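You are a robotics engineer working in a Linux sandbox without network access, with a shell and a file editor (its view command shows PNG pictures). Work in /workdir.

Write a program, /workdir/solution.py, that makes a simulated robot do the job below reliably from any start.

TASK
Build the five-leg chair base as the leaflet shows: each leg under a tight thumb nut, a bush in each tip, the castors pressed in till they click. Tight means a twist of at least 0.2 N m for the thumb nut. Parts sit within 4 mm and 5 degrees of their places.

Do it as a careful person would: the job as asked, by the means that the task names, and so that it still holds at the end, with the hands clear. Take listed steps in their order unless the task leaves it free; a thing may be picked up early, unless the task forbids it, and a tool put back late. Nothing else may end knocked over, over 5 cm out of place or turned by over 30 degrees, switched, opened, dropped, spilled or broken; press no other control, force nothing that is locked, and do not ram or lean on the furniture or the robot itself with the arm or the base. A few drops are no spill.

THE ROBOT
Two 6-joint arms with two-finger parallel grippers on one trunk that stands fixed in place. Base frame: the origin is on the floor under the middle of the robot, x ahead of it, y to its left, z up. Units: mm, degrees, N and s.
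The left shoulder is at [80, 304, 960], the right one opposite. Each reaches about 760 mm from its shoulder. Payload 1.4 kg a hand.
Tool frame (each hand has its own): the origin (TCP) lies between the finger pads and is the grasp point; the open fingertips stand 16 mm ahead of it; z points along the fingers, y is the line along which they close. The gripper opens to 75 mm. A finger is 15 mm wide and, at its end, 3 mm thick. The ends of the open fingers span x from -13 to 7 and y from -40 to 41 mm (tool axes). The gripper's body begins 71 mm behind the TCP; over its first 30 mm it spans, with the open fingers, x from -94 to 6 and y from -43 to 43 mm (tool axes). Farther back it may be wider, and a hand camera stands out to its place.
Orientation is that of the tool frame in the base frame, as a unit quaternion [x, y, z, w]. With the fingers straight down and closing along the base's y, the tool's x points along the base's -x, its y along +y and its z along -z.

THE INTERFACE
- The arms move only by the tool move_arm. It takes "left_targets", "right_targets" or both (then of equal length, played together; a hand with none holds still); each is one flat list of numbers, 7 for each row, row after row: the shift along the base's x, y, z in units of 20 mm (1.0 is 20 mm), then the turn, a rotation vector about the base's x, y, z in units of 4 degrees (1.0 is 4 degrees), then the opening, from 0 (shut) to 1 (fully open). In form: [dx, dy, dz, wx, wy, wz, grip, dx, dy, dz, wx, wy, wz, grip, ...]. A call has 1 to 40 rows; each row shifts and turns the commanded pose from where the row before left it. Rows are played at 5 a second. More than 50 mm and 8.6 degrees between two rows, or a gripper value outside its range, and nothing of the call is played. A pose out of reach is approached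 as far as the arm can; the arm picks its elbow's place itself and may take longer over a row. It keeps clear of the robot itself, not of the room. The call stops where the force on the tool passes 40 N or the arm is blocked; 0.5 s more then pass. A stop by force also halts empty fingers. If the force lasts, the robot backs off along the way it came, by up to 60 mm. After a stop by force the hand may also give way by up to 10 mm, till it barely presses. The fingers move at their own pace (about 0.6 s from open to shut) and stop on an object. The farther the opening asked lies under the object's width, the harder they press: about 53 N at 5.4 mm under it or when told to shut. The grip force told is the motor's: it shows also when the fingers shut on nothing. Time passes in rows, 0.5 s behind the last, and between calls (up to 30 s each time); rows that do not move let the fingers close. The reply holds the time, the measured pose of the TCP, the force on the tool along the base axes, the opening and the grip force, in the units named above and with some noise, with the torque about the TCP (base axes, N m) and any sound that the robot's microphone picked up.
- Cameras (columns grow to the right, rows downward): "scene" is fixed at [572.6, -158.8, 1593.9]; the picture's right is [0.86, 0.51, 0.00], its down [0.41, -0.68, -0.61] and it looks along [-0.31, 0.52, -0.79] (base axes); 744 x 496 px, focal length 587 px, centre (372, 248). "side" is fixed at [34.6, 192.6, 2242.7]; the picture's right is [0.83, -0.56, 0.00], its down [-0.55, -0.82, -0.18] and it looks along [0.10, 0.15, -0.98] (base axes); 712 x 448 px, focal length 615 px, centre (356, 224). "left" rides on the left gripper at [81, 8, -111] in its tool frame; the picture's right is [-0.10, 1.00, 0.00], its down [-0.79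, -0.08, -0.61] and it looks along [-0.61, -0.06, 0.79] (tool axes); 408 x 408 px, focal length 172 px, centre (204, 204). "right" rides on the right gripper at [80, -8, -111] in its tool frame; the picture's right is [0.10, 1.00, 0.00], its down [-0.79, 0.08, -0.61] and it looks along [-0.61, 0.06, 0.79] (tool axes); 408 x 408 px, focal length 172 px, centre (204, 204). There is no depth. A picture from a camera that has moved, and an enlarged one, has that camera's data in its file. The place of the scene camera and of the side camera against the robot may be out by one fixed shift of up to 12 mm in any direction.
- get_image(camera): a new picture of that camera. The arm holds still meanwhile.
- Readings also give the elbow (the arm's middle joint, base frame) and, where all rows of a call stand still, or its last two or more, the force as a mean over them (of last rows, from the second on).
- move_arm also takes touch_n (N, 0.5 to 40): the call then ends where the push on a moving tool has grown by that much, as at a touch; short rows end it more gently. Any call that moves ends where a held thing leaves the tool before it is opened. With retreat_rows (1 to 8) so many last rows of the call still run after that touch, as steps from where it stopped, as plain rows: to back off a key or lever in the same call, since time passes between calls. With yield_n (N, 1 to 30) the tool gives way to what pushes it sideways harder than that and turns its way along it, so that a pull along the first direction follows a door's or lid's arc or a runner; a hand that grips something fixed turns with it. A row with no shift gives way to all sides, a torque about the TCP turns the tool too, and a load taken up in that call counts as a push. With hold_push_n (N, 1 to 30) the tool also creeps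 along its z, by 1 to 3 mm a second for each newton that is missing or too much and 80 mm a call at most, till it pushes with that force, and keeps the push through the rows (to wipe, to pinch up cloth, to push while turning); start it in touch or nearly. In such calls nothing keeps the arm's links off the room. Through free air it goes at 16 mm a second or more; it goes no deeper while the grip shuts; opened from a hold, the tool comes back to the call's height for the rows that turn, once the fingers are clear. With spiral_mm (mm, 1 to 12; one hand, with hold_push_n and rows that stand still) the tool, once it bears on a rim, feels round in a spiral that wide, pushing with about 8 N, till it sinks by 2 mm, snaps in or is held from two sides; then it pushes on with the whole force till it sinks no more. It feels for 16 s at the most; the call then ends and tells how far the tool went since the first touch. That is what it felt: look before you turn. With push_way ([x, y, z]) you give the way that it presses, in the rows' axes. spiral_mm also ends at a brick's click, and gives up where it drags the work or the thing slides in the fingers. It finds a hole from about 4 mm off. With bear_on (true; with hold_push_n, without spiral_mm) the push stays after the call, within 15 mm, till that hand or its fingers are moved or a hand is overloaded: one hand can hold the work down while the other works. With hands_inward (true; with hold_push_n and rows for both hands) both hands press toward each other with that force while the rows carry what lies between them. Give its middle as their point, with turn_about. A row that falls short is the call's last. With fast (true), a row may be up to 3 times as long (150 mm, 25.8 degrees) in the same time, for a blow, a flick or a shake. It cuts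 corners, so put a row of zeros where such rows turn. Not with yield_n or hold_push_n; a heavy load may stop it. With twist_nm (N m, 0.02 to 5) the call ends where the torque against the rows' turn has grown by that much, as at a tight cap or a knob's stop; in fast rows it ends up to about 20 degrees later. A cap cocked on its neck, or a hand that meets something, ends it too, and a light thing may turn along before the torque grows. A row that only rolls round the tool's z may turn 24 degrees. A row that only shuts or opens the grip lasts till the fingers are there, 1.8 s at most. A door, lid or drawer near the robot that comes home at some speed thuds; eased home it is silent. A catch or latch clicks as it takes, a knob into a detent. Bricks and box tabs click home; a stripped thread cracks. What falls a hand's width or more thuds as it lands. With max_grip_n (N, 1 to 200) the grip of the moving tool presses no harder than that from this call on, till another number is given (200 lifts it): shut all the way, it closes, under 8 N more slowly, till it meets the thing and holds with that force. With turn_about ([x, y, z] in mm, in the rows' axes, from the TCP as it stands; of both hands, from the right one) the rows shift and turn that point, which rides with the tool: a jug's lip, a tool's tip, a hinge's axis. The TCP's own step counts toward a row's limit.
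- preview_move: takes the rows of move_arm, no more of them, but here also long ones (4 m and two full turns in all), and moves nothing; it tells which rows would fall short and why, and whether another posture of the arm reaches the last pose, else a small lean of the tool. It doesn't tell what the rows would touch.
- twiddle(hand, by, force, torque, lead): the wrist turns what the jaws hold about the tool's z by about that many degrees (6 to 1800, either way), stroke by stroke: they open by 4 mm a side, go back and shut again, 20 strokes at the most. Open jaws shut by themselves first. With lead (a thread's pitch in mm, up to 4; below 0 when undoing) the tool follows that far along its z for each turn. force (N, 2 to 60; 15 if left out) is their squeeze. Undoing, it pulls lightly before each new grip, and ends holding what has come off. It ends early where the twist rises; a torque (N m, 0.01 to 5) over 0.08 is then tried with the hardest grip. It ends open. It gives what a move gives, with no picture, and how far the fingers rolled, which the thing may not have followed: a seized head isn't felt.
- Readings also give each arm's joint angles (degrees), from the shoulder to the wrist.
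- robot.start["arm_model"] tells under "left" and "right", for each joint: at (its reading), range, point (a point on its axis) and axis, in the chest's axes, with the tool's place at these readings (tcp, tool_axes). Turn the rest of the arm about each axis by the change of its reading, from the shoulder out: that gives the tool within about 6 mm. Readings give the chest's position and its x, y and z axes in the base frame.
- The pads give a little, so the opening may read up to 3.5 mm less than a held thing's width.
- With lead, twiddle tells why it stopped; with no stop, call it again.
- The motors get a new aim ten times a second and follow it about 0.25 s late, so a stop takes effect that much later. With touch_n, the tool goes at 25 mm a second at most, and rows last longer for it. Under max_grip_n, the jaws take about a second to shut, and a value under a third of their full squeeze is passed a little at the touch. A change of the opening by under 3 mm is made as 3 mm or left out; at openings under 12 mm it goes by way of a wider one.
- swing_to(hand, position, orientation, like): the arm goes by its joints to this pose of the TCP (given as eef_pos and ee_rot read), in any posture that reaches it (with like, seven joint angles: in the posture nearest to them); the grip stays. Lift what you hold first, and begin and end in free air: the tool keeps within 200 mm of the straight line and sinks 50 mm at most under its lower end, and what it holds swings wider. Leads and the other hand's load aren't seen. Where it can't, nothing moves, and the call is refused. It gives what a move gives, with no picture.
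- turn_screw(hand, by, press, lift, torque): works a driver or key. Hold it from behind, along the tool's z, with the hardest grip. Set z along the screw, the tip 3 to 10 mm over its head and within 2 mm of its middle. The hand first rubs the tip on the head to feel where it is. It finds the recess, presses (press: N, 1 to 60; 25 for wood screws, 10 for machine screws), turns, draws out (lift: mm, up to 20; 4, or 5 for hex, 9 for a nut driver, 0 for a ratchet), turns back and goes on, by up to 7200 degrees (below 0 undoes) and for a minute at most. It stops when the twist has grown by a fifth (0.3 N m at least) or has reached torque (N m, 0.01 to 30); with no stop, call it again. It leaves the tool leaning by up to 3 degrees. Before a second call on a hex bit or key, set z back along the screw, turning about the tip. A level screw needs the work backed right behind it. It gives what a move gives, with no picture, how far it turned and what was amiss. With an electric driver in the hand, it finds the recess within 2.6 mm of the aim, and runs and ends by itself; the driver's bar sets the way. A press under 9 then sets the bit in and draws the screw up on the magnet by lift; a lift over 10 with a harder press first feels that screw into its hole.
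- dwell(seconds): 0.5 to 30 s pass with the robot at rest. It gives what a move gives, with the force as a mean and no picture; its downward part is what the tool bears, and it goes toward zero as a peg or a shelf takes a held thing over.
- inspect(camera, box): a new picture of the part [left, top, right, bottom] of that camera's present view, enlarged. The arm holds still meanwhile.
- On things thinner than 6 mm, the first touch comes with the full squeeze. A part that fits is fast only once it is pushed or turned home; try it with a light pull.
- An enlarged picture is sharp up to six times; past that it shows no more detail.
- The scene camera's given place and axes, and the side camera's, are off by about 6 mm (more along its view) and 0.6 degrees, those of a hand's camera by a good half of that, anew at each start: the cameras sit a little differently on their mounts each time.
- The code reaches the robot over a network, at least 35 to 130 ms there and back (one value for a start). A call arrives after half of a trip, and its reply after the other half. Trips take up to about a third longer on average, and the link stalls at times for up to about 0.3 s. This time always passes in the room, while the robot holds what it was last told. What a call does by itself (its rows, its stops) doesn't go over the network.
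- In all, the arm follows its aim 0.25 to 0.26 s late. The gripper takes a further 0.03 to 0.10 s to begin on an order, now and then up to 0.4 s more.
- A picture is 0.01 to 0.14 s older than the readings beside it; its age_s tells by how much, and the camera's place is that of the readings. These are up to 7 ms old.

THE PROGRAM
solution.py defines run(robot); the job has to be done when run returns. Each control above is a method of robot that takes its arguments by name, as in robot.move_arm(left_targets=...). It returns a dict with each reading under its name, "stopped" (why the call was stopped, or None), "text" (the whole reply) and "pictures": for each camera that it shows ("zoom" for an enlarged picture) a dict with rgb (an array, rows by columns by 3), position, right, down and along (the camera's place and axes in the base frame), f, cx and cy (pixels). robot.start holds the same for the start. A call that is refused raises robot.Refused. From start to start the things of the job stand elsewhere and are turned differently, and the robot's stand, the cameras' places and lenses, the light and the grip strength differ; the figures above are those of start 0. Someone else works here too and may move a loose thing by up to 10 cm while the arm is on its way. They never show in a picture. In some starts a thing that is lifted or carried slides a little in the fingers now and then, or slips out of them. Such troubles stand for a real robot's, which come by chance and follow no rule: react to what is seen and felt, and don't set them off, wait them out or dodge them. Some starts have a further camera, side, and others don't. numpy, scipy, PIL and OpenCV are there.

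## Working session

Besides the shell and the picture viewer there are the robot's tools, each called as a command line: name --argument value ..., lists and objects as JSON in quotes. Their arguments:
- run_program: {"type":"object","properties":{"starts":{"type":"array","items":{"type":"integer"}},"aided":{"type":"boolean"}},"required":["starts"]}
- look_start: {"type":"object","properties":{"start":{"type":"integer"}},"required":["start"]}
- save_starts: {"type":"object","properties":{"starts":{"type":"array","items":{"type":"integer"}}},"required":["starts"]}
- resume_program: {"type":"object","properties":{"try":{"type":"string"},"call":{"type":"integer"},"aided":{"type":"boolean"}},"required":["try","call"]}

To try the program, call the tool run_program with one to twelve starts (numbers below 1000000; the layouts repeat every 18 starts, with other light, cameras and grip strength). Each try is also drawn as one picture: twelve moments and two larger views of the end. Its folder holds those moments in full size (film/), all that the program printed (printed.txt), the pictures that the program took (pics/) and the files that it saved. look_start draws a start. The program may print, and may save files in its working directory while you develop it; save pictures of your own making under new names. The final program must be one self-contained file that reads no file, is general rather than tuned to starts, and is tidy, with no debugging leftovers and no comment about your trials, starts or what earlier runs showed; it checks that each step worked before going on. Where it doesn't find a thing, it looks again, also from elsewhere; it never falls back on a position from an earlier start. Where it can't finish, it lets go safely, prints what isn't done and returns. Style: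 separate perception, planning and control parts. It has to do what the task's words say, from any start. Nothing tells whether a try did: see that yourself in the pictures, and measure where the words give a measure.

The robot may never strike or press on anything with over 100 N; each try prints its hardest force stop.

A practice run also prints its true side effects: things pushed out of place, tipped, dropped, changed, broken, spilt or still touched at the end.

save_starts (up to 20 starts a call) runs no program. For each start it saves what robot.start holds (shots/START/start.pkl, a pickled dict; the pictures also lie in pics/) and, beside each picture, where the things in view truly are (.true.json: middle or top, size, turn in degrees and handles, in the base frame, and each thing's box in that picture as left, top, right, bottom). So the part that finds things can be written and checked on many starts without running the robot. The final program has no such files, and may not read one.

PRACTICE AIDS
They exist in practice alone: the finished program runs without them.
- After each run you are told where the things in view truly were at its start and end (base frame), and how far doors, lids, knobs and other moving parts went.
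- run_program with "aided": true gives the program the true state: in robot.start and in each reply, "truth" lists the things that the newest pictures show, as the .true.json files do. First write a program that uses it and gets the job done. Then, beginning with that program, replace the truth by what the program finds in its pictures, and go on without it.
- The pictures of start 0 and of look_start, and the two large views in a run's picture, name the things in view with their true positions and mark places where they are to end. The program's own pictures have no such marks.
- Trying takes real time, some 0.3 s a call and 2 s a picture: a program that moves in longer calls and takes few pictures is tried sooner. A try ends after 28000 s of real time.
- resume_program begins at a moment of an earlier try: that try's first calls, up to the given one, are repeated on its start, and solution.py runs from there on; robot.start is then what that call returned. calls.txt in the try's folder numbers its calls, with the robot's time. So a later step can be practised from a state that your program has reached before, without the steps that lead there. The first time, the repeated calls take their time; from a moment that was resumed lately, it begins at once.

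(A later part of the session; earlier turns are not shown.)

```bash
cd /workdir && cat m/00_head.py m/10_geometry.py m/20_models.py
```

```text
"""Builds the five-leg chair base: legs, thumb nuts, bushes, castors.

Lengths are in mm and angles in degrees. A pose is a 4 x 4 matrix in the base
frame. The file has these parts: geometry, models, perception, planning,
control and the job itself.
"""
import itertools

import cv2
import numpy as np
from scipy.spatial.transform import Rotation


class Trouble(Exception):
    """A step could not be done as planned."""


# =============================================================================
# Geometry
# =============================================================================

UP = np.array([0.0, 0.0, 1.0])


def shift(x=0.0, y=0.0, z=0.0):
    """Pose of a pure shift; arrays give a stack of poses."""
    x, y, z = np.broadcast_arrays(x, y, z)
    pose = np.tile(np.eye(4), x.shape + (1, 1))
    pose[..., 0, 3], pose[..., 1, 3], pose[..., 2, 3] = x, y, z
    return pose


def _turn(angle, i, j):
    angle = np.radians(angle)
    pose = np.tile(np.eye(4), np.shape(angle) + (1, 1))
    pose[..., i, i] = pose[..., j, j] = np.cos(angle)
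    pose[..., j, i] = np.sin(angle)
    pose[..., i, j] = -np.sin(angle)
    return pose


def turn_x(angle):
    return _turn(angle, 1, 2)


def turn_y(angle):
    return _turn(angle, 2, 0)


def turn_z(angle):
    return _turn(angle, 0, 1)


def make_pose(position, rotation):
    pose = np.eye(4)
    pose[:3, :3], pose[:3, 3] = rotation, position
    return pose


def inverse(pose):
    result = np.array(pose)
    result[..., :3, :3] = np.swapaxes(pose[..., :3, :3], -1, -2)
    result[..., :3, 3] = -(result[..., :3, :3] @ pose[..., :3, 3:])[..., 0]
    return result


def transform(pose, points):
    """Points (n, 3) under a pose or a stack of poses; a single point stays one."""
    points = np.asarray(points, float)
    if points.ndim == 1:
        return pose[..., :3, :3] @ points + pose[..., :3, 3]
    return points @ np.swapaxes(pose[..., :3, :3], -1, -2) + pose[..., None, :3, 3]


def nudge(step, pivot):
    """The motion that turns by step[3:] about the pivot and shifts by step[:3]."""
    rotation = Rotation.from_rotvec(step[3:], degrees=True).as_matrix()
    return make_pose(pivot - rotation @ pivot + step[:3], rotation)


def difference(goal, pose):
    """Shift and rotation vector that lead from a pose to the goal."""
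    rotation = Rotation.from_matrix(goal[..., :3, :3] @ np.swapaxes(pose[..., :3, :3], -1, -2))
    return np.concatenate([goal[..., :3, 3] - pose[..., :3, 3], rotation.as_rotvec(degrees=True)], -1)


def blend(start, goal, share):
    return nudge(difference(goal, start) * share, start[:3, 3]) @ start


def length(vector):
    return np.linalg.norm(vector, axis=-1)


def unit(vector):
    return vector / np.maximum(length(vector), 1e-9)[..., None]


def heading(vector):
    return np.degrees(np.arctan2(vector[..., 1], vector[..., 0]))


def angle_between(a, b):
    return np.degrees(np.arccos(np.clip((unit(a) * unit(b)).sum(-1), -1, 1)))


def wrap(angle, period=360.0):
    return (angle + period / 2) % period - period / 2


def righted(pose, axis, toward=UP):
    """The pose after the least turn about its origin that lays axis onto toward."""
    normal = unit(np.cross(axis, toward)) * angle_between(axis, toward)
    return nudge(np.r_[0, 0, 0, normal], pose[:3, 3]) @ pose


# =============================================================================
# Models of the parts
# =============================================================================

BOARD_HALF = np.array([205.0, 450.0])
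BOARD_THICKNESS = 9.0
RACK_HEIGHT = 25.0
RACK_HOLES = [(-165.0 + 76 * k, -380.0, RACK_HEIGHT) for k in range(5)]
PEGS = [(-165.0 + 76 * k, -310.0, 0.0) for k in range(5)]
STUD_RADIUS = 58.0          # from the middle of the hub
STUD_TOP = 60.0
PAD_RADIUS = 185.0
CHANNEL_FLOOR = 26.0
LEG_HEIGHT = 22.0
LEG_HOLE, LEG_SOCKET = -60.7, 69.3
NUT_HEIGHT = 15.6
BUSH_BODY, BUSH_HEIGHT = 16.3, 21.5
CASTOR_STEM = 22.0
CASTOR_AXLE = np.array([16.2, 0.0, 32.0])
WHEEL_RADIUS, WHEEL_FACE = 25.0, 24.3


class Shape:
    """Solids of a part, and the edges by which it shows in a picture.

    A solid is a pose, half sizes and a flag: a box, or a cylinder along z.
    An outline is the pair of lines at which the side of a cylinder turns away.
    """

    def __init__(self):
        self.solids, self.outlines = [], []
        self.points, self.tangents = np.zeros((0, 3)), np.zeros((0, 3))
        self.frame = np.eye(4)

    def _edge(self, points, tangents):
        self.points = np.r_[self.points, transform(self.frame, points)]
        self.tangents = np.r_[self.tangents, tangents @ self.frame[:3, :3].T]

    def line(self, start, end, count):
        start, end = np.array(start, float), np.array(end, float)
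        shares = np.linspace(0, 1, count + 2)[1:-1, None]
        self._edge(start + shares * (end - start), np.tile(unit(end - start), (count, 1)))

    def circle(self, x, z, radius, count, arc=(0, 360)):
        angles = np.radians(arc[0] + (np.arange(count) + 0.5) * (arc[1] - arc[0]) / count)
        cos, sin, zero = np.cos(angles), np.sin(angles), np.zeros(count)
        self._edge(np.c_[x + radius * cos, radius * sin, z + zero], np.c_[-sin, cos, zero])

    def outline(self, x, z_range, radius, count):
        for z in np.linspace(*z_range, count + 2)[1:-1]:
            self.outlines.append(np.r_[transform(self.frame, [x, 0, z]), self.frame[:3, 2], radius])

    def block(self, x_range, y_range, z_range):
        low, high = np.array([x_range, y_range, z_range], float).T
        self.solids.append((self.frame @ shift(*(low + high) / 2), (high - low) / 2, False))

    def rod(self, x, z_range, radius):
        half = np.array([radius, radius, (z_range[1] - z_range[0]) / 2])
        self.solids.append((self.frame @ shift(x, 0, sum(z_range) / 2), half, True))

    def box(self, x_range, y_range, z_range, counts):
        self.block(x_range, y_range, z_range)
        for y, z in itertools.product(y_range, z_range):
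            self.line([x_range[0], y, z], [x_range[1], y, z], counts[0])
        for x, z in itertools.product(x_range, z_range):
            self.line([x, y_range[0], z], [x, y_range[1], z], counts[1])
        for x, y in itertools.product(x_range, y_range):
            self.line([x, y, z_range[0]], [x, y, z_range[1]], counts[2])

    def cylinder(self, x, z_range, radius, count, outline_count=3):
        self.rod(x, z_range, radius)
        self.outline(x, z_range, radius, outline_count)
        for z in z_range:
            self.circle(x, z, radius, count)

    def edges(self, eye):
        """Edge points and their tangents as seen from one or many eyes (in the shape's frame)."""
        outlines = np.reshape(self.outlines, (-1, 7))
        centres, axes, radii = outlines[:, :3], outlines[:, 3:6], outlines[:, 6:]
        across = eye[..., None, :] - centres
        across -= axes * (across * axes).sum(-1, keepdims=True)
        cos = np.minimum(radii / np.maximum(length(across), 1e-6)[..., None], 1.0)
        middle = centres + radii * cos * unit(across)
        aside = radii * np.sqrt(1 - cos ** 2) * np.cross(axes, unit(across))
        fixed = np.broadcast_to(self.points, eye.shape[:-1] + self.points.shape)
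        return np.concatenate([fixed, middle + aside, middle - aside], -2), np.r_[self.tangents, axes, axes]


def board_shape():
    """The board with its rack and pegs; the origin is the middle of its top."""
    shape = Shape()
    x, y = BOARD_HALF
    shape.box((-x, x), (-y, y), (-BOARD_THICKNESS, 0), (40, 90, 0))
    shape.box((-185, 159), (-395, -365), (0, RACK_HEIGHT), (36, 5, 3))
    for hole, peg in zip(RACK_HOLES, PEGS):
        shape.frame = shift(*hole)
        shape.circle(0, 0, 5.6, 10)
        shape.frame = shift(*peg)
        shape.cylinder(0, (0, 9), 4.8, 8, 2)
    return shape


def hub_shape():
    """The hub on its star-shaped jig; the origin lies under its middle."""
    shape = Shape()
    for k in range(5):
        shape.frame = turn_z(72 * k)
        shape.block((30, 200), (-22, 22), (4, 15))
        shape.box((172.2, 197.8), (-18.8, 18.8), (15, 25.5), (5, 6, 2))
        shape.block((30, 87.7), (-16.6, 16.6), (15, CHANNEL_FLOOR))
        for z in (15, CHANNEL_FLOOR):
            shape.line([87.7, -16.6, z], [87.7, 16.6, z], 5)
        for side in (-1, 1):
            shape.block((34, 87.7), sorted((13.6 * side, 16.6 * side)), (CHANNEL_FLOOR, 37.7))
            for z in (4, 15):
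                shape.line([50, 21.8 * side, z], [200, 21.8 * side, z], 10)
            shape.line([45, 16.6 * side, 15], [87.7, 16.6 * side, 15], 5)
            shape.line([34, 16.6 * side, 37.7], [87.7, 16.6 * side, 37.7], 7)
            shape.line([87.7, 16.6 * side, 15], [87.7, 16.6 * side, 37.7], 3)
        shape.rod(STUD_RADIUS, (CHANNEL_FLOOR, STUD_TOP - 1), 3.9)
        shape.outline(STUD_RADIUS, (CHANNEL_FLOOR, STUD_TOP - 2), 3.9, 7)
        shape.circle(STUD_RADIUS, STUD_TOP, 2.9, 6)
        shape.circle(0, CHANNEL_FLOOR, 46, 3, (22, 50))
    shape.frame = np.eye(4)
    shape.rod(0, (0, 15), 56)
    shape.rod(0, (15, CHANNEL_FLOOR), 46)
    shape.rod(0, (CHANNEL_FLOOR, 47.4), 29.6)
    shape.circle(0, 47.4, 29.6, 36)
    shape.circle(0, 47.4, 25.0, 36)
    return shape


def leg_shape():
    """A leg along x with the socket at +x; the origin is under its middle."""
    shape = Shape()
    shape.block((-83.5, LEG_SOCKET), (-12.45, 12.45), (0, LEG_HEIGHT))
    shape.rod(LEG_SOCKET, (0, LEG_HEIGHT), 14.4)
    shape.outline(LEG_SOCKET, (0, LEG_HEIGHT), 14.4, 4)
    for z in (0, LEG_HEIGHT - 0.3):
        for y in (-12.45, 12.45):
            shape.line([-83.5, y, z], [61, y, z], 18)
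        shape.line([-83.5, -12.45, z], [-83.5, 12.45, z], 6)
        shape.circle(LEG_SOCKET, z, 14.4, 18, (-120, 120))
    for y in (-12.45, 12.45):
        shape.line([-83.5, y, 0], [-83.5, y, LEG_HEIGHT], 4)
    for z in (0.8, LEG_HEIGHT - 0.8):
        shape.circle(LEG_HOLE, z, 4.55, 14)
    shape.circle(LEG_SOCKET, LEG_HEIGHT - 1.05, 8.55, 24)
    return shape


def nut_shape():
    """A thumb nut, collar down; the origin is the middle of its foot."""
    shape = Shape()
    shape.cylinder(0, (5.5, NUT_HEIGHT - 0.2), 12.8, 28, 4)
    shape.cylinder(0, (0, 5.5), 8.2, 14, 2)
    for z in (0, NUT_HEIGHT - 0.2):
        shape.circle(0, z, 4.5, 14)
    return shape


def bush_shape():
    """A bush, flange up; the origin is the middle of its foot."""
    shape = Shape()
    shape.cylinder(0, (BUSH_BODY, BUSH_HEIGHT), 12.04, 28, 2)
    shape.rod(0, (0, BUSH_BODY), 8.45)
    shape.outline(0, (1, BUSH_BODY), 8.45, 6)
    shape.circle(0, 1.05, 8.45, 22)
    for z in (0, BUSH_HEIGHT - 0.7):
        shape.circle(0, z, 5.45, 16)
    return shape


def castor_shape():
    """A castor, stem down and axle along y; the origin is the root of the stem."""
    shape = Shape()
    shape.rod(0, (-CASTOR_STEM, 0), 5.3)
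    shape.outline(0, (-CASTOR_STEM + 2, 0), 5.3, 8)
    shape.circle(0, -CASTOR_STEM, 3.8, 8)
    shape.rod(0, (0, 34), 8.3)
    shape.outline(0, (1, 30), 8.3, 8)
    shape.circle(0, 1, 8.3, 14)
    for side in (-1, 1):
        shape.frame = shift(*CASTOR_AXLE) @ turn_x(90 * side)
        shape.rod(0, (9.6, WHEEL_FACE), WHEEL_RADIUS - 0.8)
        shape.outline(0, (11, 23), WHEEL_RADIUS, 3)
        shape.circle(0, 9.6, WHEEL_RADIUS - 0.8, 32)
        shape.circle(0, WHEEL_FACE, WHEEL_RADIUS - 0.8, 32)
        shape.circle(0, WHEEL_FACE, 16.5, 16)
        shape.rod(0, (0, 9.6), 21.3)
        shape.outline(0, (0, 7), 21.3, 2)
    return shape


def leaflet_shape():
    """The leaflet, leaning back toward +x; the origin is the middle of its lower edge."""
    shape = Shape()
    shape.block((0, 130), (-211, 211), (0, 2))
    shape.frame = turn_y(31)
    shape.block((0, 3), (-211, 211), (0, 308))
    corners = [(0, -211, 0), (0, 211, 0), (0, 211, 308), (0, -211, 308)]
    for start, end in zip(corners, corners[1:] + corners[:1]):
        shape.line(start, end, 30)
    return shape


def mount_shape():
    """The robot's own plate, mast and shoulders (base frame)."""
    shape = Shape()
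    shape.block((-72, 170), (-432, 432), (815, 883))
    shape.rod(-45, (883, 1500), 35)
    for y in (-300, 300):
        shape.frame = shift(y=y)
        shape.rod(60, (883, 1200), 55)
    return shape


def offside_shape():
    """The table beyond the legs' end of the board, which is not surveyed (board's frame)."""
    shape = Shape()
    shape.block((-300, 300), (BOARD_HALF[1] + 25, 900), (0, 55))
    return shape


SHAPES = {"board": board_shape(), "hub": hub_shape(), "leg": leg_shape(), "nut": nut_shape(),
          "bush": bush_shape(), "castor": castor_shape(), "leaflet": leaflet_shape(),
          "mount": mount_shape(), "offside": offside_shape()}


class Body:
    """A thing in the room: its kind and its pose."""

    def __init__(self, kind, pose, shape=None):
        self.kind, self.shape, self.pose = kind, shape or SHAPES[kind], np.array(pose)
        self.merit = self.support = 0.0         # how clearly it was seen

    @property
    def position(self):
        return self.pose[:3, 3]

    def solids(self):
        return [(self.pose @ pose, half, is_round) for pose, half, is_round in self.shape.solids]


# =============================================================================
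# Model of the arms
# =============================================================================

MIRROR = {"left": -1, "right": 1}
JOINT_LOW = np.array([-145.0, -85.0, 23.0, -87.0, 4.0, -117.0])     # the elbow is kept a little bent
JOINT_HIGH = np.array([145.0, 116.0, 172.0, 87.0, 176.0, 117.0])
UPPER_ARM, FOREARM, WRIST_LINK = 264.0, (-60.0, 245.0), 74.0
WRIST_TO_TCP = np.array([44.0, 0.0, 166.3])
FINGERTIP = 16.0
FULL_OPENING = 75.0
FINGERS_DOWN = turn_y(180)


def shoulder(side):
    return np.array([60.0, -300.0 * MIRROR[side], 960.0])


def link_poses(side, joints):
    """Poses of the six links and of the tool for one or many sets of joint angles."""
    q, mirror = np.moveaxis(np.asarray(joints, float), -1, 0), MIRROR[side]
    steps = [shift(*shoulder(side)) @ turn_z(mirror * q[0]),
             shift(20) @ turn_y(q[1]),
             shift(z=UPPER_ARM) @ turn_y(q[2]),
             shift(FOREARM[0], 0, FOREARM[1]) @ turn_y(q[3]),
             shift(z=WRIST_LINK) @ turn_x(mirror * (q[4] - 90)),
             turn_z(mirror * q[5]),
             shift(*WRIST_TO_TCP)]
    return list(itertools.accumulate(steps, np.matmul))


def forward(side, joints):
    return link_poses(side, joints)[-1]


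def backward(side, tool):
    """Joint angles for one or many tool poses; where the arm is too short, it is stretched toward them."""
    mirror = MIRROR[side]
    wrist = transform(tool, -WRIST_TO_TCP) - shoulder(side)
    swing = heading(wrist)
    local = turn_z(-swing) @ tool
    lean = -np.degrees(np.arcsin(np.clip(local[..., 1, 2], -1, 1)))
    pitch = np.degrees(np.arctan2(local[..., 0, 2], local[..., 2, 2])) % 360
    roll = heading((inverse(turn_y(pitch) @ turn_x(lean)) @ local)[..., :3, 0])
    out = length(wrist[..., :2]) - 20 - WRIST_LINK * np.sin(np.radians(pitch))
    up = wrist[..., 2] - WRIST_LINK * np.cos(np.radians(pitch))
    forearm = np.hypot(*FOREARM)
    cos = (out ** 2 + up ** 2 - UPPER_ARM ** 2 - forearm ** 2) / (2 * UPPER_ARM * forearm)
    bend = np.arccos(np.clip(cos, -1, 1))
    lift = np.degrees(np.arctan2(out, up)
                      - np.arctan2(forearm * np.sin(bend), UPPER_ARM + forearm * np.cos(bend)))
    elbow = np.degrees(bend + np.arctan2(-FOREARM[0], FOREARM[1]))
    return np.stack([mirror * swing, lift, elbow, pitch - lift - elbow,
                     90 + mirror * lean, mirror * roll], -1)


def within_limits(joints):
    """Joint angles that can be held and leave the tool as nearly as may be where these put it."""
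    too_straight = np.maximum(JOINT_LOW[2] - joints[..., 2:3], 0)
    return np.clip(joints + too_straight * [0, -0.49, 1, -0.51, 0, 0], JOINT_LOW, JOINT_HIGH)


def joint_axes(side, links):
    mirror = MIRROR[side]
    columns = [(2, mirror), (1, 1), (1, 1), (1, 1), (0, mirror), (2, mirror)]
    return np.array([sign * link[..., :3, column] for link, (column, sign) in zip(links, columns)])


def jacobian(side, joints, point=None):
    """Shift of a point on the tool (mm) and turn of the tool (degrees) for a degree of each joint."""
    links = link_poses(side, joints)
    axes = joint_axes(side, links)
    point = links[6][:3, 3] if point is None else point
    levers = point - np.array([link[:3, 3] for link in links[:6]])
    return np.c_[np.radians(np.cross(axes, levers)), axes].T


def gravity_torques(side, joints):
    """Rough torques (N m) that the arm's own weight puts on its joints."""
    links = link_poses(side, joints)
    axes, torques = joint_axes(side, links), np.zeros(np.shape(joints))
    masses = [(1.2, [0, 0, 132]), (1.0, [-50, 0, 122]), (0.45, [-50, 0, 60]), (0.4, [0, 0, 0]),
              (0.7, [5, 0, 75])]
    for index, (mass, centre) in enumerate(masses, 1):
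        place = transform(links[index], centre)
        for joint in range(1, index + 1):
            lever, axis = place - links[joint][..., :3, 3], axes[joint]
            torques[..., joint] += 9.81e-3 * mass * (lever[..., 0] * axis[..., 1] - lever[..., 1] * axis[..., 0])
    return torques


FINGER_PROFILE = [(16, -8, 3), (-12, -30, 7.5), (-36, -58, 18), (-48, -100, 22), (-68, -100, 24)]
FINGER_FRONT = 5.6          # each row above: z, the heel's x and the thickness there


def finger_shape(opening):
    """The outlines of both fingers as the hand's camera sees them (tool frame)."""
    shape = Shape()
    for side in (-1, 1):
        for start, end, count in [((5.6, 3.0, 11), (5.6, 7.0, -12), 10), ((5.5, 9.2, -17.7), (5.6, 15.4, -31.7), 6),
                                  ((3, 0.3, 16), (-6, 0.3, 16), 6), ((-8.5, 0.2, 14), (-18.3, 0.1, 1.2), 6),
                                  ((-18.3, 0.1, 1.2), (-36.4, 1.2, -19.4), 8)]:
            shape.line(*[(x, side * (opening / 2 + y), z) for x, y, z in (start, end)], count)
    return shape


def hand_hulls(opening):
    """The fingers and the gripper's body as convex pieces (corner points in the tool frame)."""
    pieces = []
    for side, pair in itertools.product((-1, 1), zip(FINGER_PROFILE, FINGER_PROFILE[1:])):
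        pieces.append([(x, side * (opening / 2 + y), z) for z, heel, thickness in pair
                       for x in (heel, FINGER_FRONT) for y in (0, thickness)])
    pieces.append(list(itertools.product((-94, 7), (-46, 46), (-90, -60))))
    pieces.append(list(itertools.product((-74, -14), (-31, 31), (-200, -90))))
    return [np.array(piece, float) for piece in pieces]


def finger_points(opening):
    """Points on the fingers' ends, close enough together to test for collisions (tool frame)."""
    levels = np.array([16, 10, 3, -4, -12, -20, -28])
    heels, thicknesses = (np.interp(-levels, -np.array(FINGER_PROFILE)[:, 0], np.array(FINGER_PROFILE)[:, k])
                          for k in (1, 2))
    return np.array([(x, side * (opening / 2 + y), z) for z, heel, thickness in zip(levels, heels, thicknesses)
                     for x in np.linspace(FINGER_FRONT, heel, int((FINGER_FRONT - heel) / 14) + 2)
                     for y in (0, thickness) for side in (-1, 1)])


def hand_points(side, opening):
    """Points on the rest of the hand and round its camera (tool frame)."""
    fingers = [(x, way * (opening / 2 + y), z) for z, heel, thickness in FINGER_PROFILE[2:4]
               for x in np.linspace(FINGER_FRONT, heel, 4) for y in (0, thickness) for way in (-1, 1)]
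    body = itertools.product((-94, -60, -27, 7), (-46, 0, 46), (-66, -100))
    wrist = itertools.product((-85, -3), (-40, 40), (-150, -200))
    ball = unit(np.array([way for way in itertools.product((-1, 0, 1), repeat=3) if any(way)], float))
    return np.r_[fingers, list(body), list(wrist), [80, -8 * MIRROR[side], -111] + 15 * ball, [[45, 0, -111]]]


def arm_hulls(links):
    """Boxes round the links and the hand (corner points in the base frame)."""
    boxes = [(1, (-50, 50), (-50, 50), (-50, 310)), (2, (-105, 45), (-50, 50), (-40, 290)),
             (3, (-95, 45), (-45, 45), (0, 115)), (6, (-105, 10), (-70, 70), (-170, 16)),
             (6, (0, 105), (-30, 30), (-150, -95))]
    return [transform(links[link], list(itertools.product(*ranges))) for link, *ranges in boxes]
```

```bash
cd /workdir && cat m/25_errors.py m/30_vision.py m/35_search.py
```

```text
class ArmErrors:
    """Where the tool and its camera truly are for given joint readings.

    The values are the shift and turn of the arm's foot, the offsets of the six
    joints, the shift and turn of the camera on its mount, and the sag of the big
    and of the small joints. A sense tells, from -1 to 1, which way each joint last moved.
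    """

    LIKELY = np.r_[np.zeros(18), 0.05, 0.45]
    SPREAD = np.r_[[15.0] * 3, [0.7] * 3, [2.0] * 6, [3.5] * 3, [0.5] * 3, 0.03, 0.15]
    BACKLASH = np.array([0.12, 0.07, 0.04, 0.03, 0.08, 0.06])
    SCATTER = np.diag([0.7] * 3 + [0.12] * 3) ** 2

    def __init__(self, side, stated_mount):
        self.side, self.stated_mount = side, stated_mount
        self.values, self.covariance = self.LIKELY.copy(), np.diag(self.SPREAD ** 2)
        self.sightings = []

    def foot(self, values=None):
        return nudge((self.values if values is None else values)[:6], shoulder(self.side))

    def _deviation(self, values, torques, sense):
        return values[6:12] + np.r_[0, values[[18, 18, 19, 19]], 0] * torques - self.BACKLASH * sense

    def mount(self, values=None):
        values = self.values if values is None else values
        return nudge(values[12:18], self.stated_mount[:3, 3]) @ self.stated_mount

    def links(self, joints, sense=0.0):
        true_joints = joints + self._deviation(self.values, gravity_torques(self.side, joints), sense)
        return self.foot() @ np.array(link_poses(self.side, true_joints))

    def joints_for(self, tool, sense=0.0):
        """The readings at which the tool truly has this pose or these poses."""
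        joints = backward(self.side, inverse(self.foot()) @ tool)
        return joints - self._deviation(self.values, gravity_torques(self.side, joints), sense)

    def _cameras(self, values, joints, sense):
        """Camera poses for rows of readings; a row of NaN stands for the tool's own frame."""
        true_joints = joints + self._deviation(values, gravity_torques(self.side, joints), sense)
        tools = self.foot(values) @ forward(self.side, true_joints)
        return np.where(np.isnan(tools[:, :1, 3:]), np.eye(4), tools) @ self.mount(values)

    def _slopes(self, joints, sense):
        cameras = self._cameras(self.values, joints, sense)
        slopes = [difference(self._cameras(self.values + step, joints, sense), cameras) / step.sum()
                  for step in np.diag(self.SPREAD) * 1e-3]
        return cameras, np.stack(slopes, -1)

    def camera_covariance(self, joints, sense):
        slopes = self._slopes(joints[None], sense[None])[1][0]
        return slopes @ self.covariance @ slopes.T + self.SCATTER

    def learn(self, joints, sense, camera_pose, covariance):
        """Takes in where the camera was found at these readings, and fits all sightings anew."""
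        self.sightings.append((joints, sense, camera_pose, np.linalg.inv(4 * covariance + self.SCATTER)))
        joints, sense, found, weights = (np.array(column) for column in zip(*self.sightings))
        for turn in range(6):
            cameras, slopes = self._slopes(joints, sense)
            misses = difference(found, cameras)
            surprise = np.einsum("ni,nij,nj->n", misses, weights, misses)
            trust = weights / (1 + (turn > 1) * surprise / 15)[:, None, None]
            self.covariance = np.linalg.inv(np.diag(self.SPREAD ** -2)
                                            + np.einsum("nia,nij,njb->ab", slopes, trust, slopes))
            self.values = self.values + self.covariance @ (
                np.einsum("nia,nij,nj->a", slopes, trust, misses) + (self.LIKELY - self.values) / self.SPREAD ** 2)

# =============================================================================
# Perception: fitting models to the edges in pictures
# =============================================================================

class Camera:
    """The pose of a camera (x right, y down, z ahead), shared by its pictures."""

    def __init__(self, pose):
        self.pose = np.array(pose)

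    @property
    def position(self):
        return self.pose[:3, 3]


class Lens:
    """What a camera covers when its picture is not enlarged."""

    def __init__(self, picture):
        self.focal, self.centre = picture["f"], np.array([picture["cx"], picture["cy"]])
        self.size = np.array(picture["rgb"].shape[1::-1])

    def box_round(self, point, radius):
        """The part of the picture that holds a ball round this point (camera frame), if any."""
        pixel = self.centre + self.focal * point[:2] / max(point[2], 1e-3)
        if (pixel < 0).any() or (pixel > self.size).any():
            return None
        share = np.clip(2 * radius * self.focal * length(point) / point[2] ** 2 / self.size.min(), 1 / 6, 1)
        corner = np.clip(pixel - share * self.size / 2, 0, (1 - share) * self.size)
        return np.r_[corner, corner + share * self.size].tolist()


def stated_camera_pose(picture):
    axes = np.array([picture["right"], picture["down"], picture["along"]], float).T
    return make_pose(picture["position"], Rotation.from_matrix(axes).as_matrix())


class View:
    """One picture, with its brightness and warmth (red over blue) on a log scale."""

    def __init__(self, picture, camera):
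        self.camera, self.rgb = camera, picture["rgb"]
        self.focal, self.centre = picture["f"], np.array([picture["cx"], picture["cy"]])
        self.size = np.array(self.rgb.shape[1::-1])
        logs = np.log(self.rgb.astype(np.float32) + 20)
        channels = np.dstack([logs.mean(2), 1.2 * (logs[..., 0] - logs[..., 2])])
        self.channels = cv2.GaussianBlur(channels, (0, 0), 0.7)
        self.hidden = np.zeros(self.rgb.shape[:2], np.uint8)
        self._responses = {}

    def local(self, points):
        return (points - self.camera.position) @ self.camera.pose[:3, :3]

    def project(self, points):
        """Pixel places of points; those behind the camera land far outside."""
        local = self.local(points)
        return self.centre + self.focal * local[..., :2] / np.maximum(local[..., 2:], 1e-3)

    def on_level(self, pixels, height):
        """The points at that height which show at these pixels."""
        flat = (np.asarray(pixels, float) - self.centre) / self.focal
        rays = np.concatenate([flat, np.ones_like(flat[..., :1])], -1) @ self.camera.pose[:3, :3].T
        drop = np.minimum(rays[..., 2:], -1e-3)
        return self.camera.position + rays * (height - self.camera.position[2]) / drop

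    def scale(self, point):
        """Pixels to a millimetre at that point."""
        return self.focal / max(self.local(point)[2], 20.0)

    def shows(self, pixels, border=0):
        inside = ((pixels >= border) & (pixels < self.size - border)).all(-1)
        cells = np.where(inside[..., None], pixels, 0).astype(int)
        return inside & (self.hidden[cells[..., 1], cells[..., 0]] == 0)

    def sample(self, image, pixels):
        """Values of an image of this view's size at pixel places (rows of places)."""
        places = np.clip(pixels - 0.5, -1e4, 1e4).astype(np.float32)
        return cv2.remap(image, places[..., 0], places[..., 1], cv2.INTER_LINEAR,
                         borderMode=cv2.BORDER_REPLICATE)

    def cover(self, mask, corners, margin):
        """Marks in a mask the convex hull of these points, widened by margin (mm)."""
        corners = corners[self.local(corners)[:, 2] > 15]
        if len(corners) >= 3:
            hull = cv2.convexHull(np.clip(self.project(corners), -3e4, 3e4).astype(np.int32))
            cv2.fillConvexPoly(mask, hull, 1)
            cv2.polylines(mask, [hull], True, 1, int(np.clip(2 * margin * self.scale(corners.mean(0)), 1, 200)))

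    def hide(self, corners, margin):
        self.cover(self.hidden, corners, margin)

    def slopes(self):
        return [cv2.Sobel(self.channels, cv2.CV_32F, dx, 1 - dx, scale=0.125) for dx in (1, 0)]

    def responses(self, tolerance):
        """For eight directions, how surely an edge of that direction lies within tolerance (pixels)."""
        if tolerance not in self._responses:
            slopes = self.slopes()
            across = [length(slopes[0] * np.cos(a) + slopes[1] * np.sin(a)).astype(np.float32)
                      for a in np.radians(22.5 * np.arange(8))]
            disc = cv2.getStructuringElement(cv2.MORPH_ELLIPSE, (tolerance | 1, tolerance | 1))
            layers = []
            for k in range(8):
                strength = np.clip((across[k] - 1.6 * across[k - 4] - 0.01) / 0.035, 0, 1) * (self.hidden == 0)
                strength = cv2.GaussianBlur(cv2.dilate(strength, disc), (0, 0), 0.4 * tolerance)
                layers.append(strength - 0.7 * cv2.blur(strength, (8 * tolerance + 9,) * 2))
            self._responses[tolerance] = np.array(layers)
        return self._responses[tolerance]

    def agreement(self, points, tangents, tolerance):
        """How well edge points (any array of them) lie on edges; 0 where they do not show."""
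        pixels, _, normals = edge_normals(self, points, tangents)
        shown = self.shows(pixels)
        cells = np.where(shown[..., None], pixels, 0).astype(int)
        directions = np.round(heading(normals) / 22.5).astype(int) % 8
        return self.responses(tolerance)[directions, cells[..., 1], cells[..., 0]] * shown


def crossing(solid, starts, ways):
    """At which multiples of their ways rays enter and leave a solid (enter >= leave: they miss it)."""
    pose, half, is_round = solid
    starts, ways = (starts - pose[:3, 3]) @ pose[:3, :3], ways @ pose[:3, :3]
    ways[abs(ways) < 1e-9] = 1e-9
    ends = np.stack([(-half - starts) / ways, (half - starts) / ways])
    enter, leave = ends.min(0).max(1), ends.max(0).min(1)
    if is_round:
        a, b = (ways[:, :2] ** 2).sum(1), (starts[:, :2] * ways[:, :2]).sum(1)
        root = np.sqrt(np.maximum(b * b - a * ((starts[:, :2] ** 2).sum(1) - half[0] ** 2), 0))
        enter, leave = np.maximum(enter, (-b - root) / a), np.minimum(leave, (root - b) / a)
    return enter, leave


def inside(points, solids, margin=0.0):
    """Which of the points lie within margin of one of the solids."""
    result = np.zeros(points.shape[:-1], bool)
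    for pose, half, is_round in solids:
        local = (points - pose[:3, 3]) @ pose[:3, :3]
        result |= (abs(local) < half + margin).all(-1) & (length(local[..., :2]) * is_round < half[0] + margin)
    return result


def blocked(points, eye, solids):
    """Which of the points lie behind or inside one of the solids, seen from eye."""
    result = np.zeros(len(points), bool)
    rays = eye - points
    sights = unit(rays)
    for pose, half, is_round in solids:
        offsets = pose[:3, 3] - points
        along = np.maximum((offsets * sights).sum(1), 0)
        near = np.flatnonzero(~result & ((offsets ** 2).sum(1) - along ** 2 < half @ half))
        if len(near):
            enter, leave = crossing((pose, half - 0.2, is_round), points[near], rays[near])
            result[near] = (leave > np.maximum(enter, 0)) & (enter < 1)
    return result


CHAMFER_DEPTH = 2.0         # an edge sunk this little under a face still shows


def visible_edges(view, body, solids):
    """Edge points and tangents of a body, in its own frame, that show in a view."""
    points, tangents = body.shape.edges(transform(inverse(body.pose), view.camera.position))
    placed = transform(body.pose, points)
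    keep = np.flatnonzero(view.shows(view.project(placed), 3))
    nearer = placed[keep] + CHAMFER_DEPTH * unit(view.camera.position - placed[keep])
    keep = keep[~blocked(nearer, view.camera.position, solids)]
    return points[keep], tangents[keep]


def edge_normals(view, points, tangents):
    pixels = view.project(points)
    along = unit(view.project(points + 0.1 * tangents) - pixels)
    return pixels, along, np.stack([-along[..., 1], along[..., 0]], -1)


def match_edges(view, points, tangents, reach):
    """For each model point the edge within reach (pixels) across it: place, normal, weight."""
    pixels, along, normals = edge_normals(view, points, tangents)
    steps = np.arange(-reach - 1, reach + 1.1, 0.5)
    lines = pixels[:, None] + steps[:, None] * normals[:, None]
    profiles = sum(view.sample(view.channels, lines + aside * along[:, None]) for aside in (-1.5, 0, 1.5)) / 3
    slopes, steps = length(profiles[:, 2:] - profiles[:, :-2]), steps[2:-2]
    before, middle, after = slopes[:, :-2], slopes[:, 1:-1], slopes[:, 2:]
    merit = (middle >= before) * (middle >= after) * np.sqrt(middle) * np.exp(-1.4 * (steps / reach) ** 2)
    best = np.arange(len(points)), merit.argmax(1)
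    bend = np.minimum(before[best] - 2 * middle[best] + after[best], -1e-9)
    offsets = steps[best[1]] + np.clip(0.25 * (before[best] - after[best]) / bend, -0.5, 0.5)
    weights = np.clip((middle[best] - 0.02) / 0.05, 0, 1) * (merit[best] > 0)
    return pixels + offsets[:, None] * normals, normals, weights


def loosely(shift_mm, turn_deg):
    return np.diag([shift_mm] * 3 + [turn_deg] * 3).astype(float)


def sliding(shift_mm, turn_deg):
    return np.diag([shift_mm, shift_mm, 0, 0, 0, turn_deg]).astype(float)


class Fit:
    """Moves cameras and bodies until the bodies' edges lie on those in the views.

    freedom maps each camera or body that may move to a 6 x 6 matrix whose columns
    are its likely shifts and turns. Bodies under screens only hide others.
    """

    EDGE_NOISE, SHAPE_NOISE = 0.6, 0.3          # pixels and mm

    def __init__(self, views, bodies, freedom, reaches=(8, 6, 4, 3, 2, 2), screens=()):
        self.views, self.bodies = views, bodies
        self.screens = [body for body in screens if body not in bodies]
        self.columns = {thing: slice(6 * k, 6 * k + 6) for k, thing in enumerate(freedom)}
        self.freedom, self.starts = freedom, {thing: thing.pose for thing in freedom}
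        self.state = np.zeros(6 * len(freedom))
        self.information = np.eye(len(self.state))
        for number, reach in enumerate(reaches):
            if number % 2 == 0:
                self._choose_edges()
            matches = self._match(reach)
            for _ in range(3 if freedom else 0):
                self._step(matches, reach)
        self._rate(self._match(2.5))

    def _choose_edges(self):
        solids = [solid for body in self.bodies + self.screens for solid in body.solids()]
        edges = [(view, body, *visible_edges(view, body, solids))
                 for view in self.views for body in self.bodies]
        self.edges = [entry for entry in edges if len(entry[2])]

    def _match(self, reach):
        return [match_edges(view, transform(body.pose, points), tangents @ body.pose[:3, :3].T, reach)
                for view, body, points, tangents in self.edges]

    def _step(self, matches, reach):
        information, pull = np.eye(len(self.state)), self.state.copy()
        for (view, body, points, _), (places, normals, weights) in zip(self.edges, matches):
            placed = transform(body.pose, points)
            local = view.local(placed)
            misses = ((view.project(placed) - places) * normals).sum(1)
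            slopes = np.c_[normals, -(normals * local[:, :2]).sum(1) / local[:, 2]]
            slopes = (slopes * view.focal / local[:, 2:]) @ view.camera.pose[:3, :3].T
            rows = np.zeros((len(points), len(self.state)))
            for thing, sign in ((body, 1), (view.camera, -1)):
                if thing in self.freedom:
                    turns = np.radians(np.cross(placed - thing.position, slopes))
                    rows[:, self.columns[thing]] = sign * np.c_[slopes, turns] @ self.freedom[thing]
            noise = np.hypot(self.EDGE_NOISE, self.SHAPE_NOISE * view.focal / local[:, 2])
            weights = weights / (1 + (misses / np.maximum(noise, reach / 4)) ** 2) / noise ** 2
            information += rows.T @ (rows * weights[:, None])
            pull += rows.T @ (weights * misses)
        self.state -= np.linalg.solve(information, pull)
        self.information = information
        for thing, start in self.starts.items():
            thing.pose = nudge(self.freedom[thing] @ self.state[self.columns[thing]], start[:3, 3]) @ start

    def _rate(self, matches):
        self.seen = {body: 0 for body in self.bodies}
        self.hits = {body: 0.0 for body in self.bodies}
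        for (view, body, points, _), (places, _, weights) in zip(self.edges, matches):
            misses = length(view.project(transform(body.pose, points)) - places)
            tolerance = 0.9 + 0.2 * view.scale(body.position)
            self.seen[body] += len(points)
            self.hits[body] += (weights * (misses < tolerance)).sum()

    def support(self, body=None):
        """The share of a body's visible edge points (or of all) that lie on an edge."""
        bodies = self.bodies if body is None else [body]
        return sum(self.hits[b] for b in bodies) / max(sum(self.seen[b] for b in bodies), 1)

    def covariance(self, thing):
        columns, freedom = self.columns[thing], self.freedom[thing]
        return freedom @ np.linalg.inv(self.information)[columns, columns] @ freedom.T


def grid(*axes):
    """All combinations of the values of the axes, as one array for each axis."""
    return [values.ravel() for values in np.meshgrid(*axes)]


def find_camera(view, bodies, covariance, screens=()):
    """Fits a view's camera to known bodies, after a search over its turn if that is unsure."""
    camera, start = view.camera, view.camera.pose
    reach = min(2.5 * np.sqrt(np.diag(covariance)[3:].max()), 10.5)
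    if reach > 1.5:
        solids = [solid for body in [*bodies, *screens] for solid in body.solids()]
        edges = [(body.pose, *visible_edges(view, body, solids)) for body in bodies]
        points = np.concatenate([transform(pose, points) for pose, points, _ in edges])[::2]
        tangents = np.concatenate([tangents @ pose[:3, :3].T for pose, _, tangents in edges])[::2]
        steps = np.arange(-reach, reach + 0.1, 1.3)
        turns = Rotation.from_rotvec(np.transpose(grid(steps, steps, steps)), degrees=True).as_matrix()
        scores = view.agreement((points - camera.position) @ turns + camera.position, tangents @ turns, 4).sum(1)
        starts = [make_pose(camera.position, turns[k] @ start[:3, :3]) for k in np.argsort(-scores)[[0, 3, 9]]]
        freedom = loosely(12, 2)
    else:
        starts, freedom = [start], 2 * np.linalg.cholesky(covariance)
    results = []
    for camera.pose in starts:
        results.append((Fit([view], bodies, {camera: freedom}, (9, 7, 5, 4, 3, 2, 2), screens), camera.pose))
    fit, camera.pose = max(results, key=lambda result: sum(result[0].hits.values()))
    return fit


# =============================================================================
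# Perception: finding the board, the hub and the leaflet
# =============================================================================

TABLE_LEVELS = np.arange(660.0, 841.0, 15.0)


def best_of(views, kind, poses, freedom, count=4, screens=()):
    """Rates rough poses of a big thing, fits the most likely ones and returns the best with its fit."""
    shape = SHAPES[kind]
    every = max(len(shape.points) // 130, 1)
    points, tangents = shape.points[::every], shape.tangents[::every]
    scores = np.concatenate([
        sum(view.agreement(transform(some, points), tangents @ np.swapaxes(some[:, :3, :3], 1, 2), 5).sum(1)
            for view in views)
        for some in np.array_split(poses, len(poses) // 2000 + 1)])
    results = []
    for _ in range(count):
        body = Body(kind, poses[scores.argmax()])
        outline = transform(body.pose, points[::20])
        scores[length(transform(poses, points[::20]) - outline).max(1) < 25] = -np.inf
        results.append((body, Fit(views, [body], {body: freedom}, (9, 7, 5, 4, 3, 2), screens)))
    return max(results, key=lambda result: result[1].hits[result[0]])


def blue_spots(view):
    """Pixel places of small blue patches in warmer surroundings, the clearest first."""
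    warmth = view.channels[..., 1]
    contrast = cv2.GaussianBlur(warmth, (0, 0), 12) - cv2.GaussianBlur(warmth, (0, 0), 2)
    peaks = (contrast == cv2.dilate(contrast, np.ones((15, 15)))) & (view.hidden == 0)
    rows, columns = np.nonzero(peaks)
    return np.c_[columns, rows][np.argsort(-contrast[peaks])[:14]] + 0.5


def find_hub(view, levels=TABLE_LEVELS):
    """The hub, by taking each blue spot for one of the pads of its jig."""
    pads = np.concatenate([view.on_level(blue_spots(view), level + CHANNEL_FLOOR) for level in levels])
    poses = shift(*pads.T)[:, None] @ turn_z(np.arange(0, 360, 2.0)) @ shift(-PAD_RADIUS, 0, -CHANNEL_FLOOR)
    return best_of([view], "hub", poses.reshape(-1, 4, 4), np.diag([15, 15, 15, 0, 0, 3.0]))


def find_board(view, hub):
    """The board on which the hub stands."""
    along, across, turn = grid(np.arange(-160, 161, 10.0), np.arange(-100, 101, 10.0), np.arange(0, 360, 1.5))
    poses = shift(*hub.position) @ turn_z(turn) @ shift(across, along)
    warmth = cv2.GaussianBlur(view.channels[..., 1], (0, 0), 2)
    rim = np.array([(x, y, 0) for x in (-1, 0, 1) for y in (-1, -0.5, 0, 0.5, 1) if max(abs(x), abs(y)) == 1])
    contrast = 0.0
    for margin, sign in ((-15, 1), (15, -1)):
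        pixels = view.project(transform(poses, rim * np.r_[BOARD_HALF + margin, 0]))
        cells = np.clip(pixels, 0, view.size - 1).astype(int)
        contrast = contrast + sign * warmth[cells[..., 1], cells[..., 0]]
    likely = poses[np.argsort(-np.clip(contrast, -0.5, 0.5).sum(1))[:6000]]
    return best_of([view], "board", likely, np.diag([15, 15, 3, 0, 0, 2.0]), 6, [hub])


def find_leaflet(views, board):
    """The leaflet behind the board; where it does not show, its place is taken to be the nearest."""
    x, y, turn = grid(np.arange(0, 121, 8.0), np.arange(-120, 121, 8.0), np.arange(-12, 12.1, 1.5))
    edge = board.pose @ shift(BOARD_HALF[0], 0, -BOARD_THICKNESS)
    leaflet, fit = best_of(views, "leaflet", edge @ shift(x, y) @ turn_z(turn), sliding(15, 3), 3)
    return leaflet if fit.support() > 0.3 else Body("leaflet", edge @ shift(35))
```

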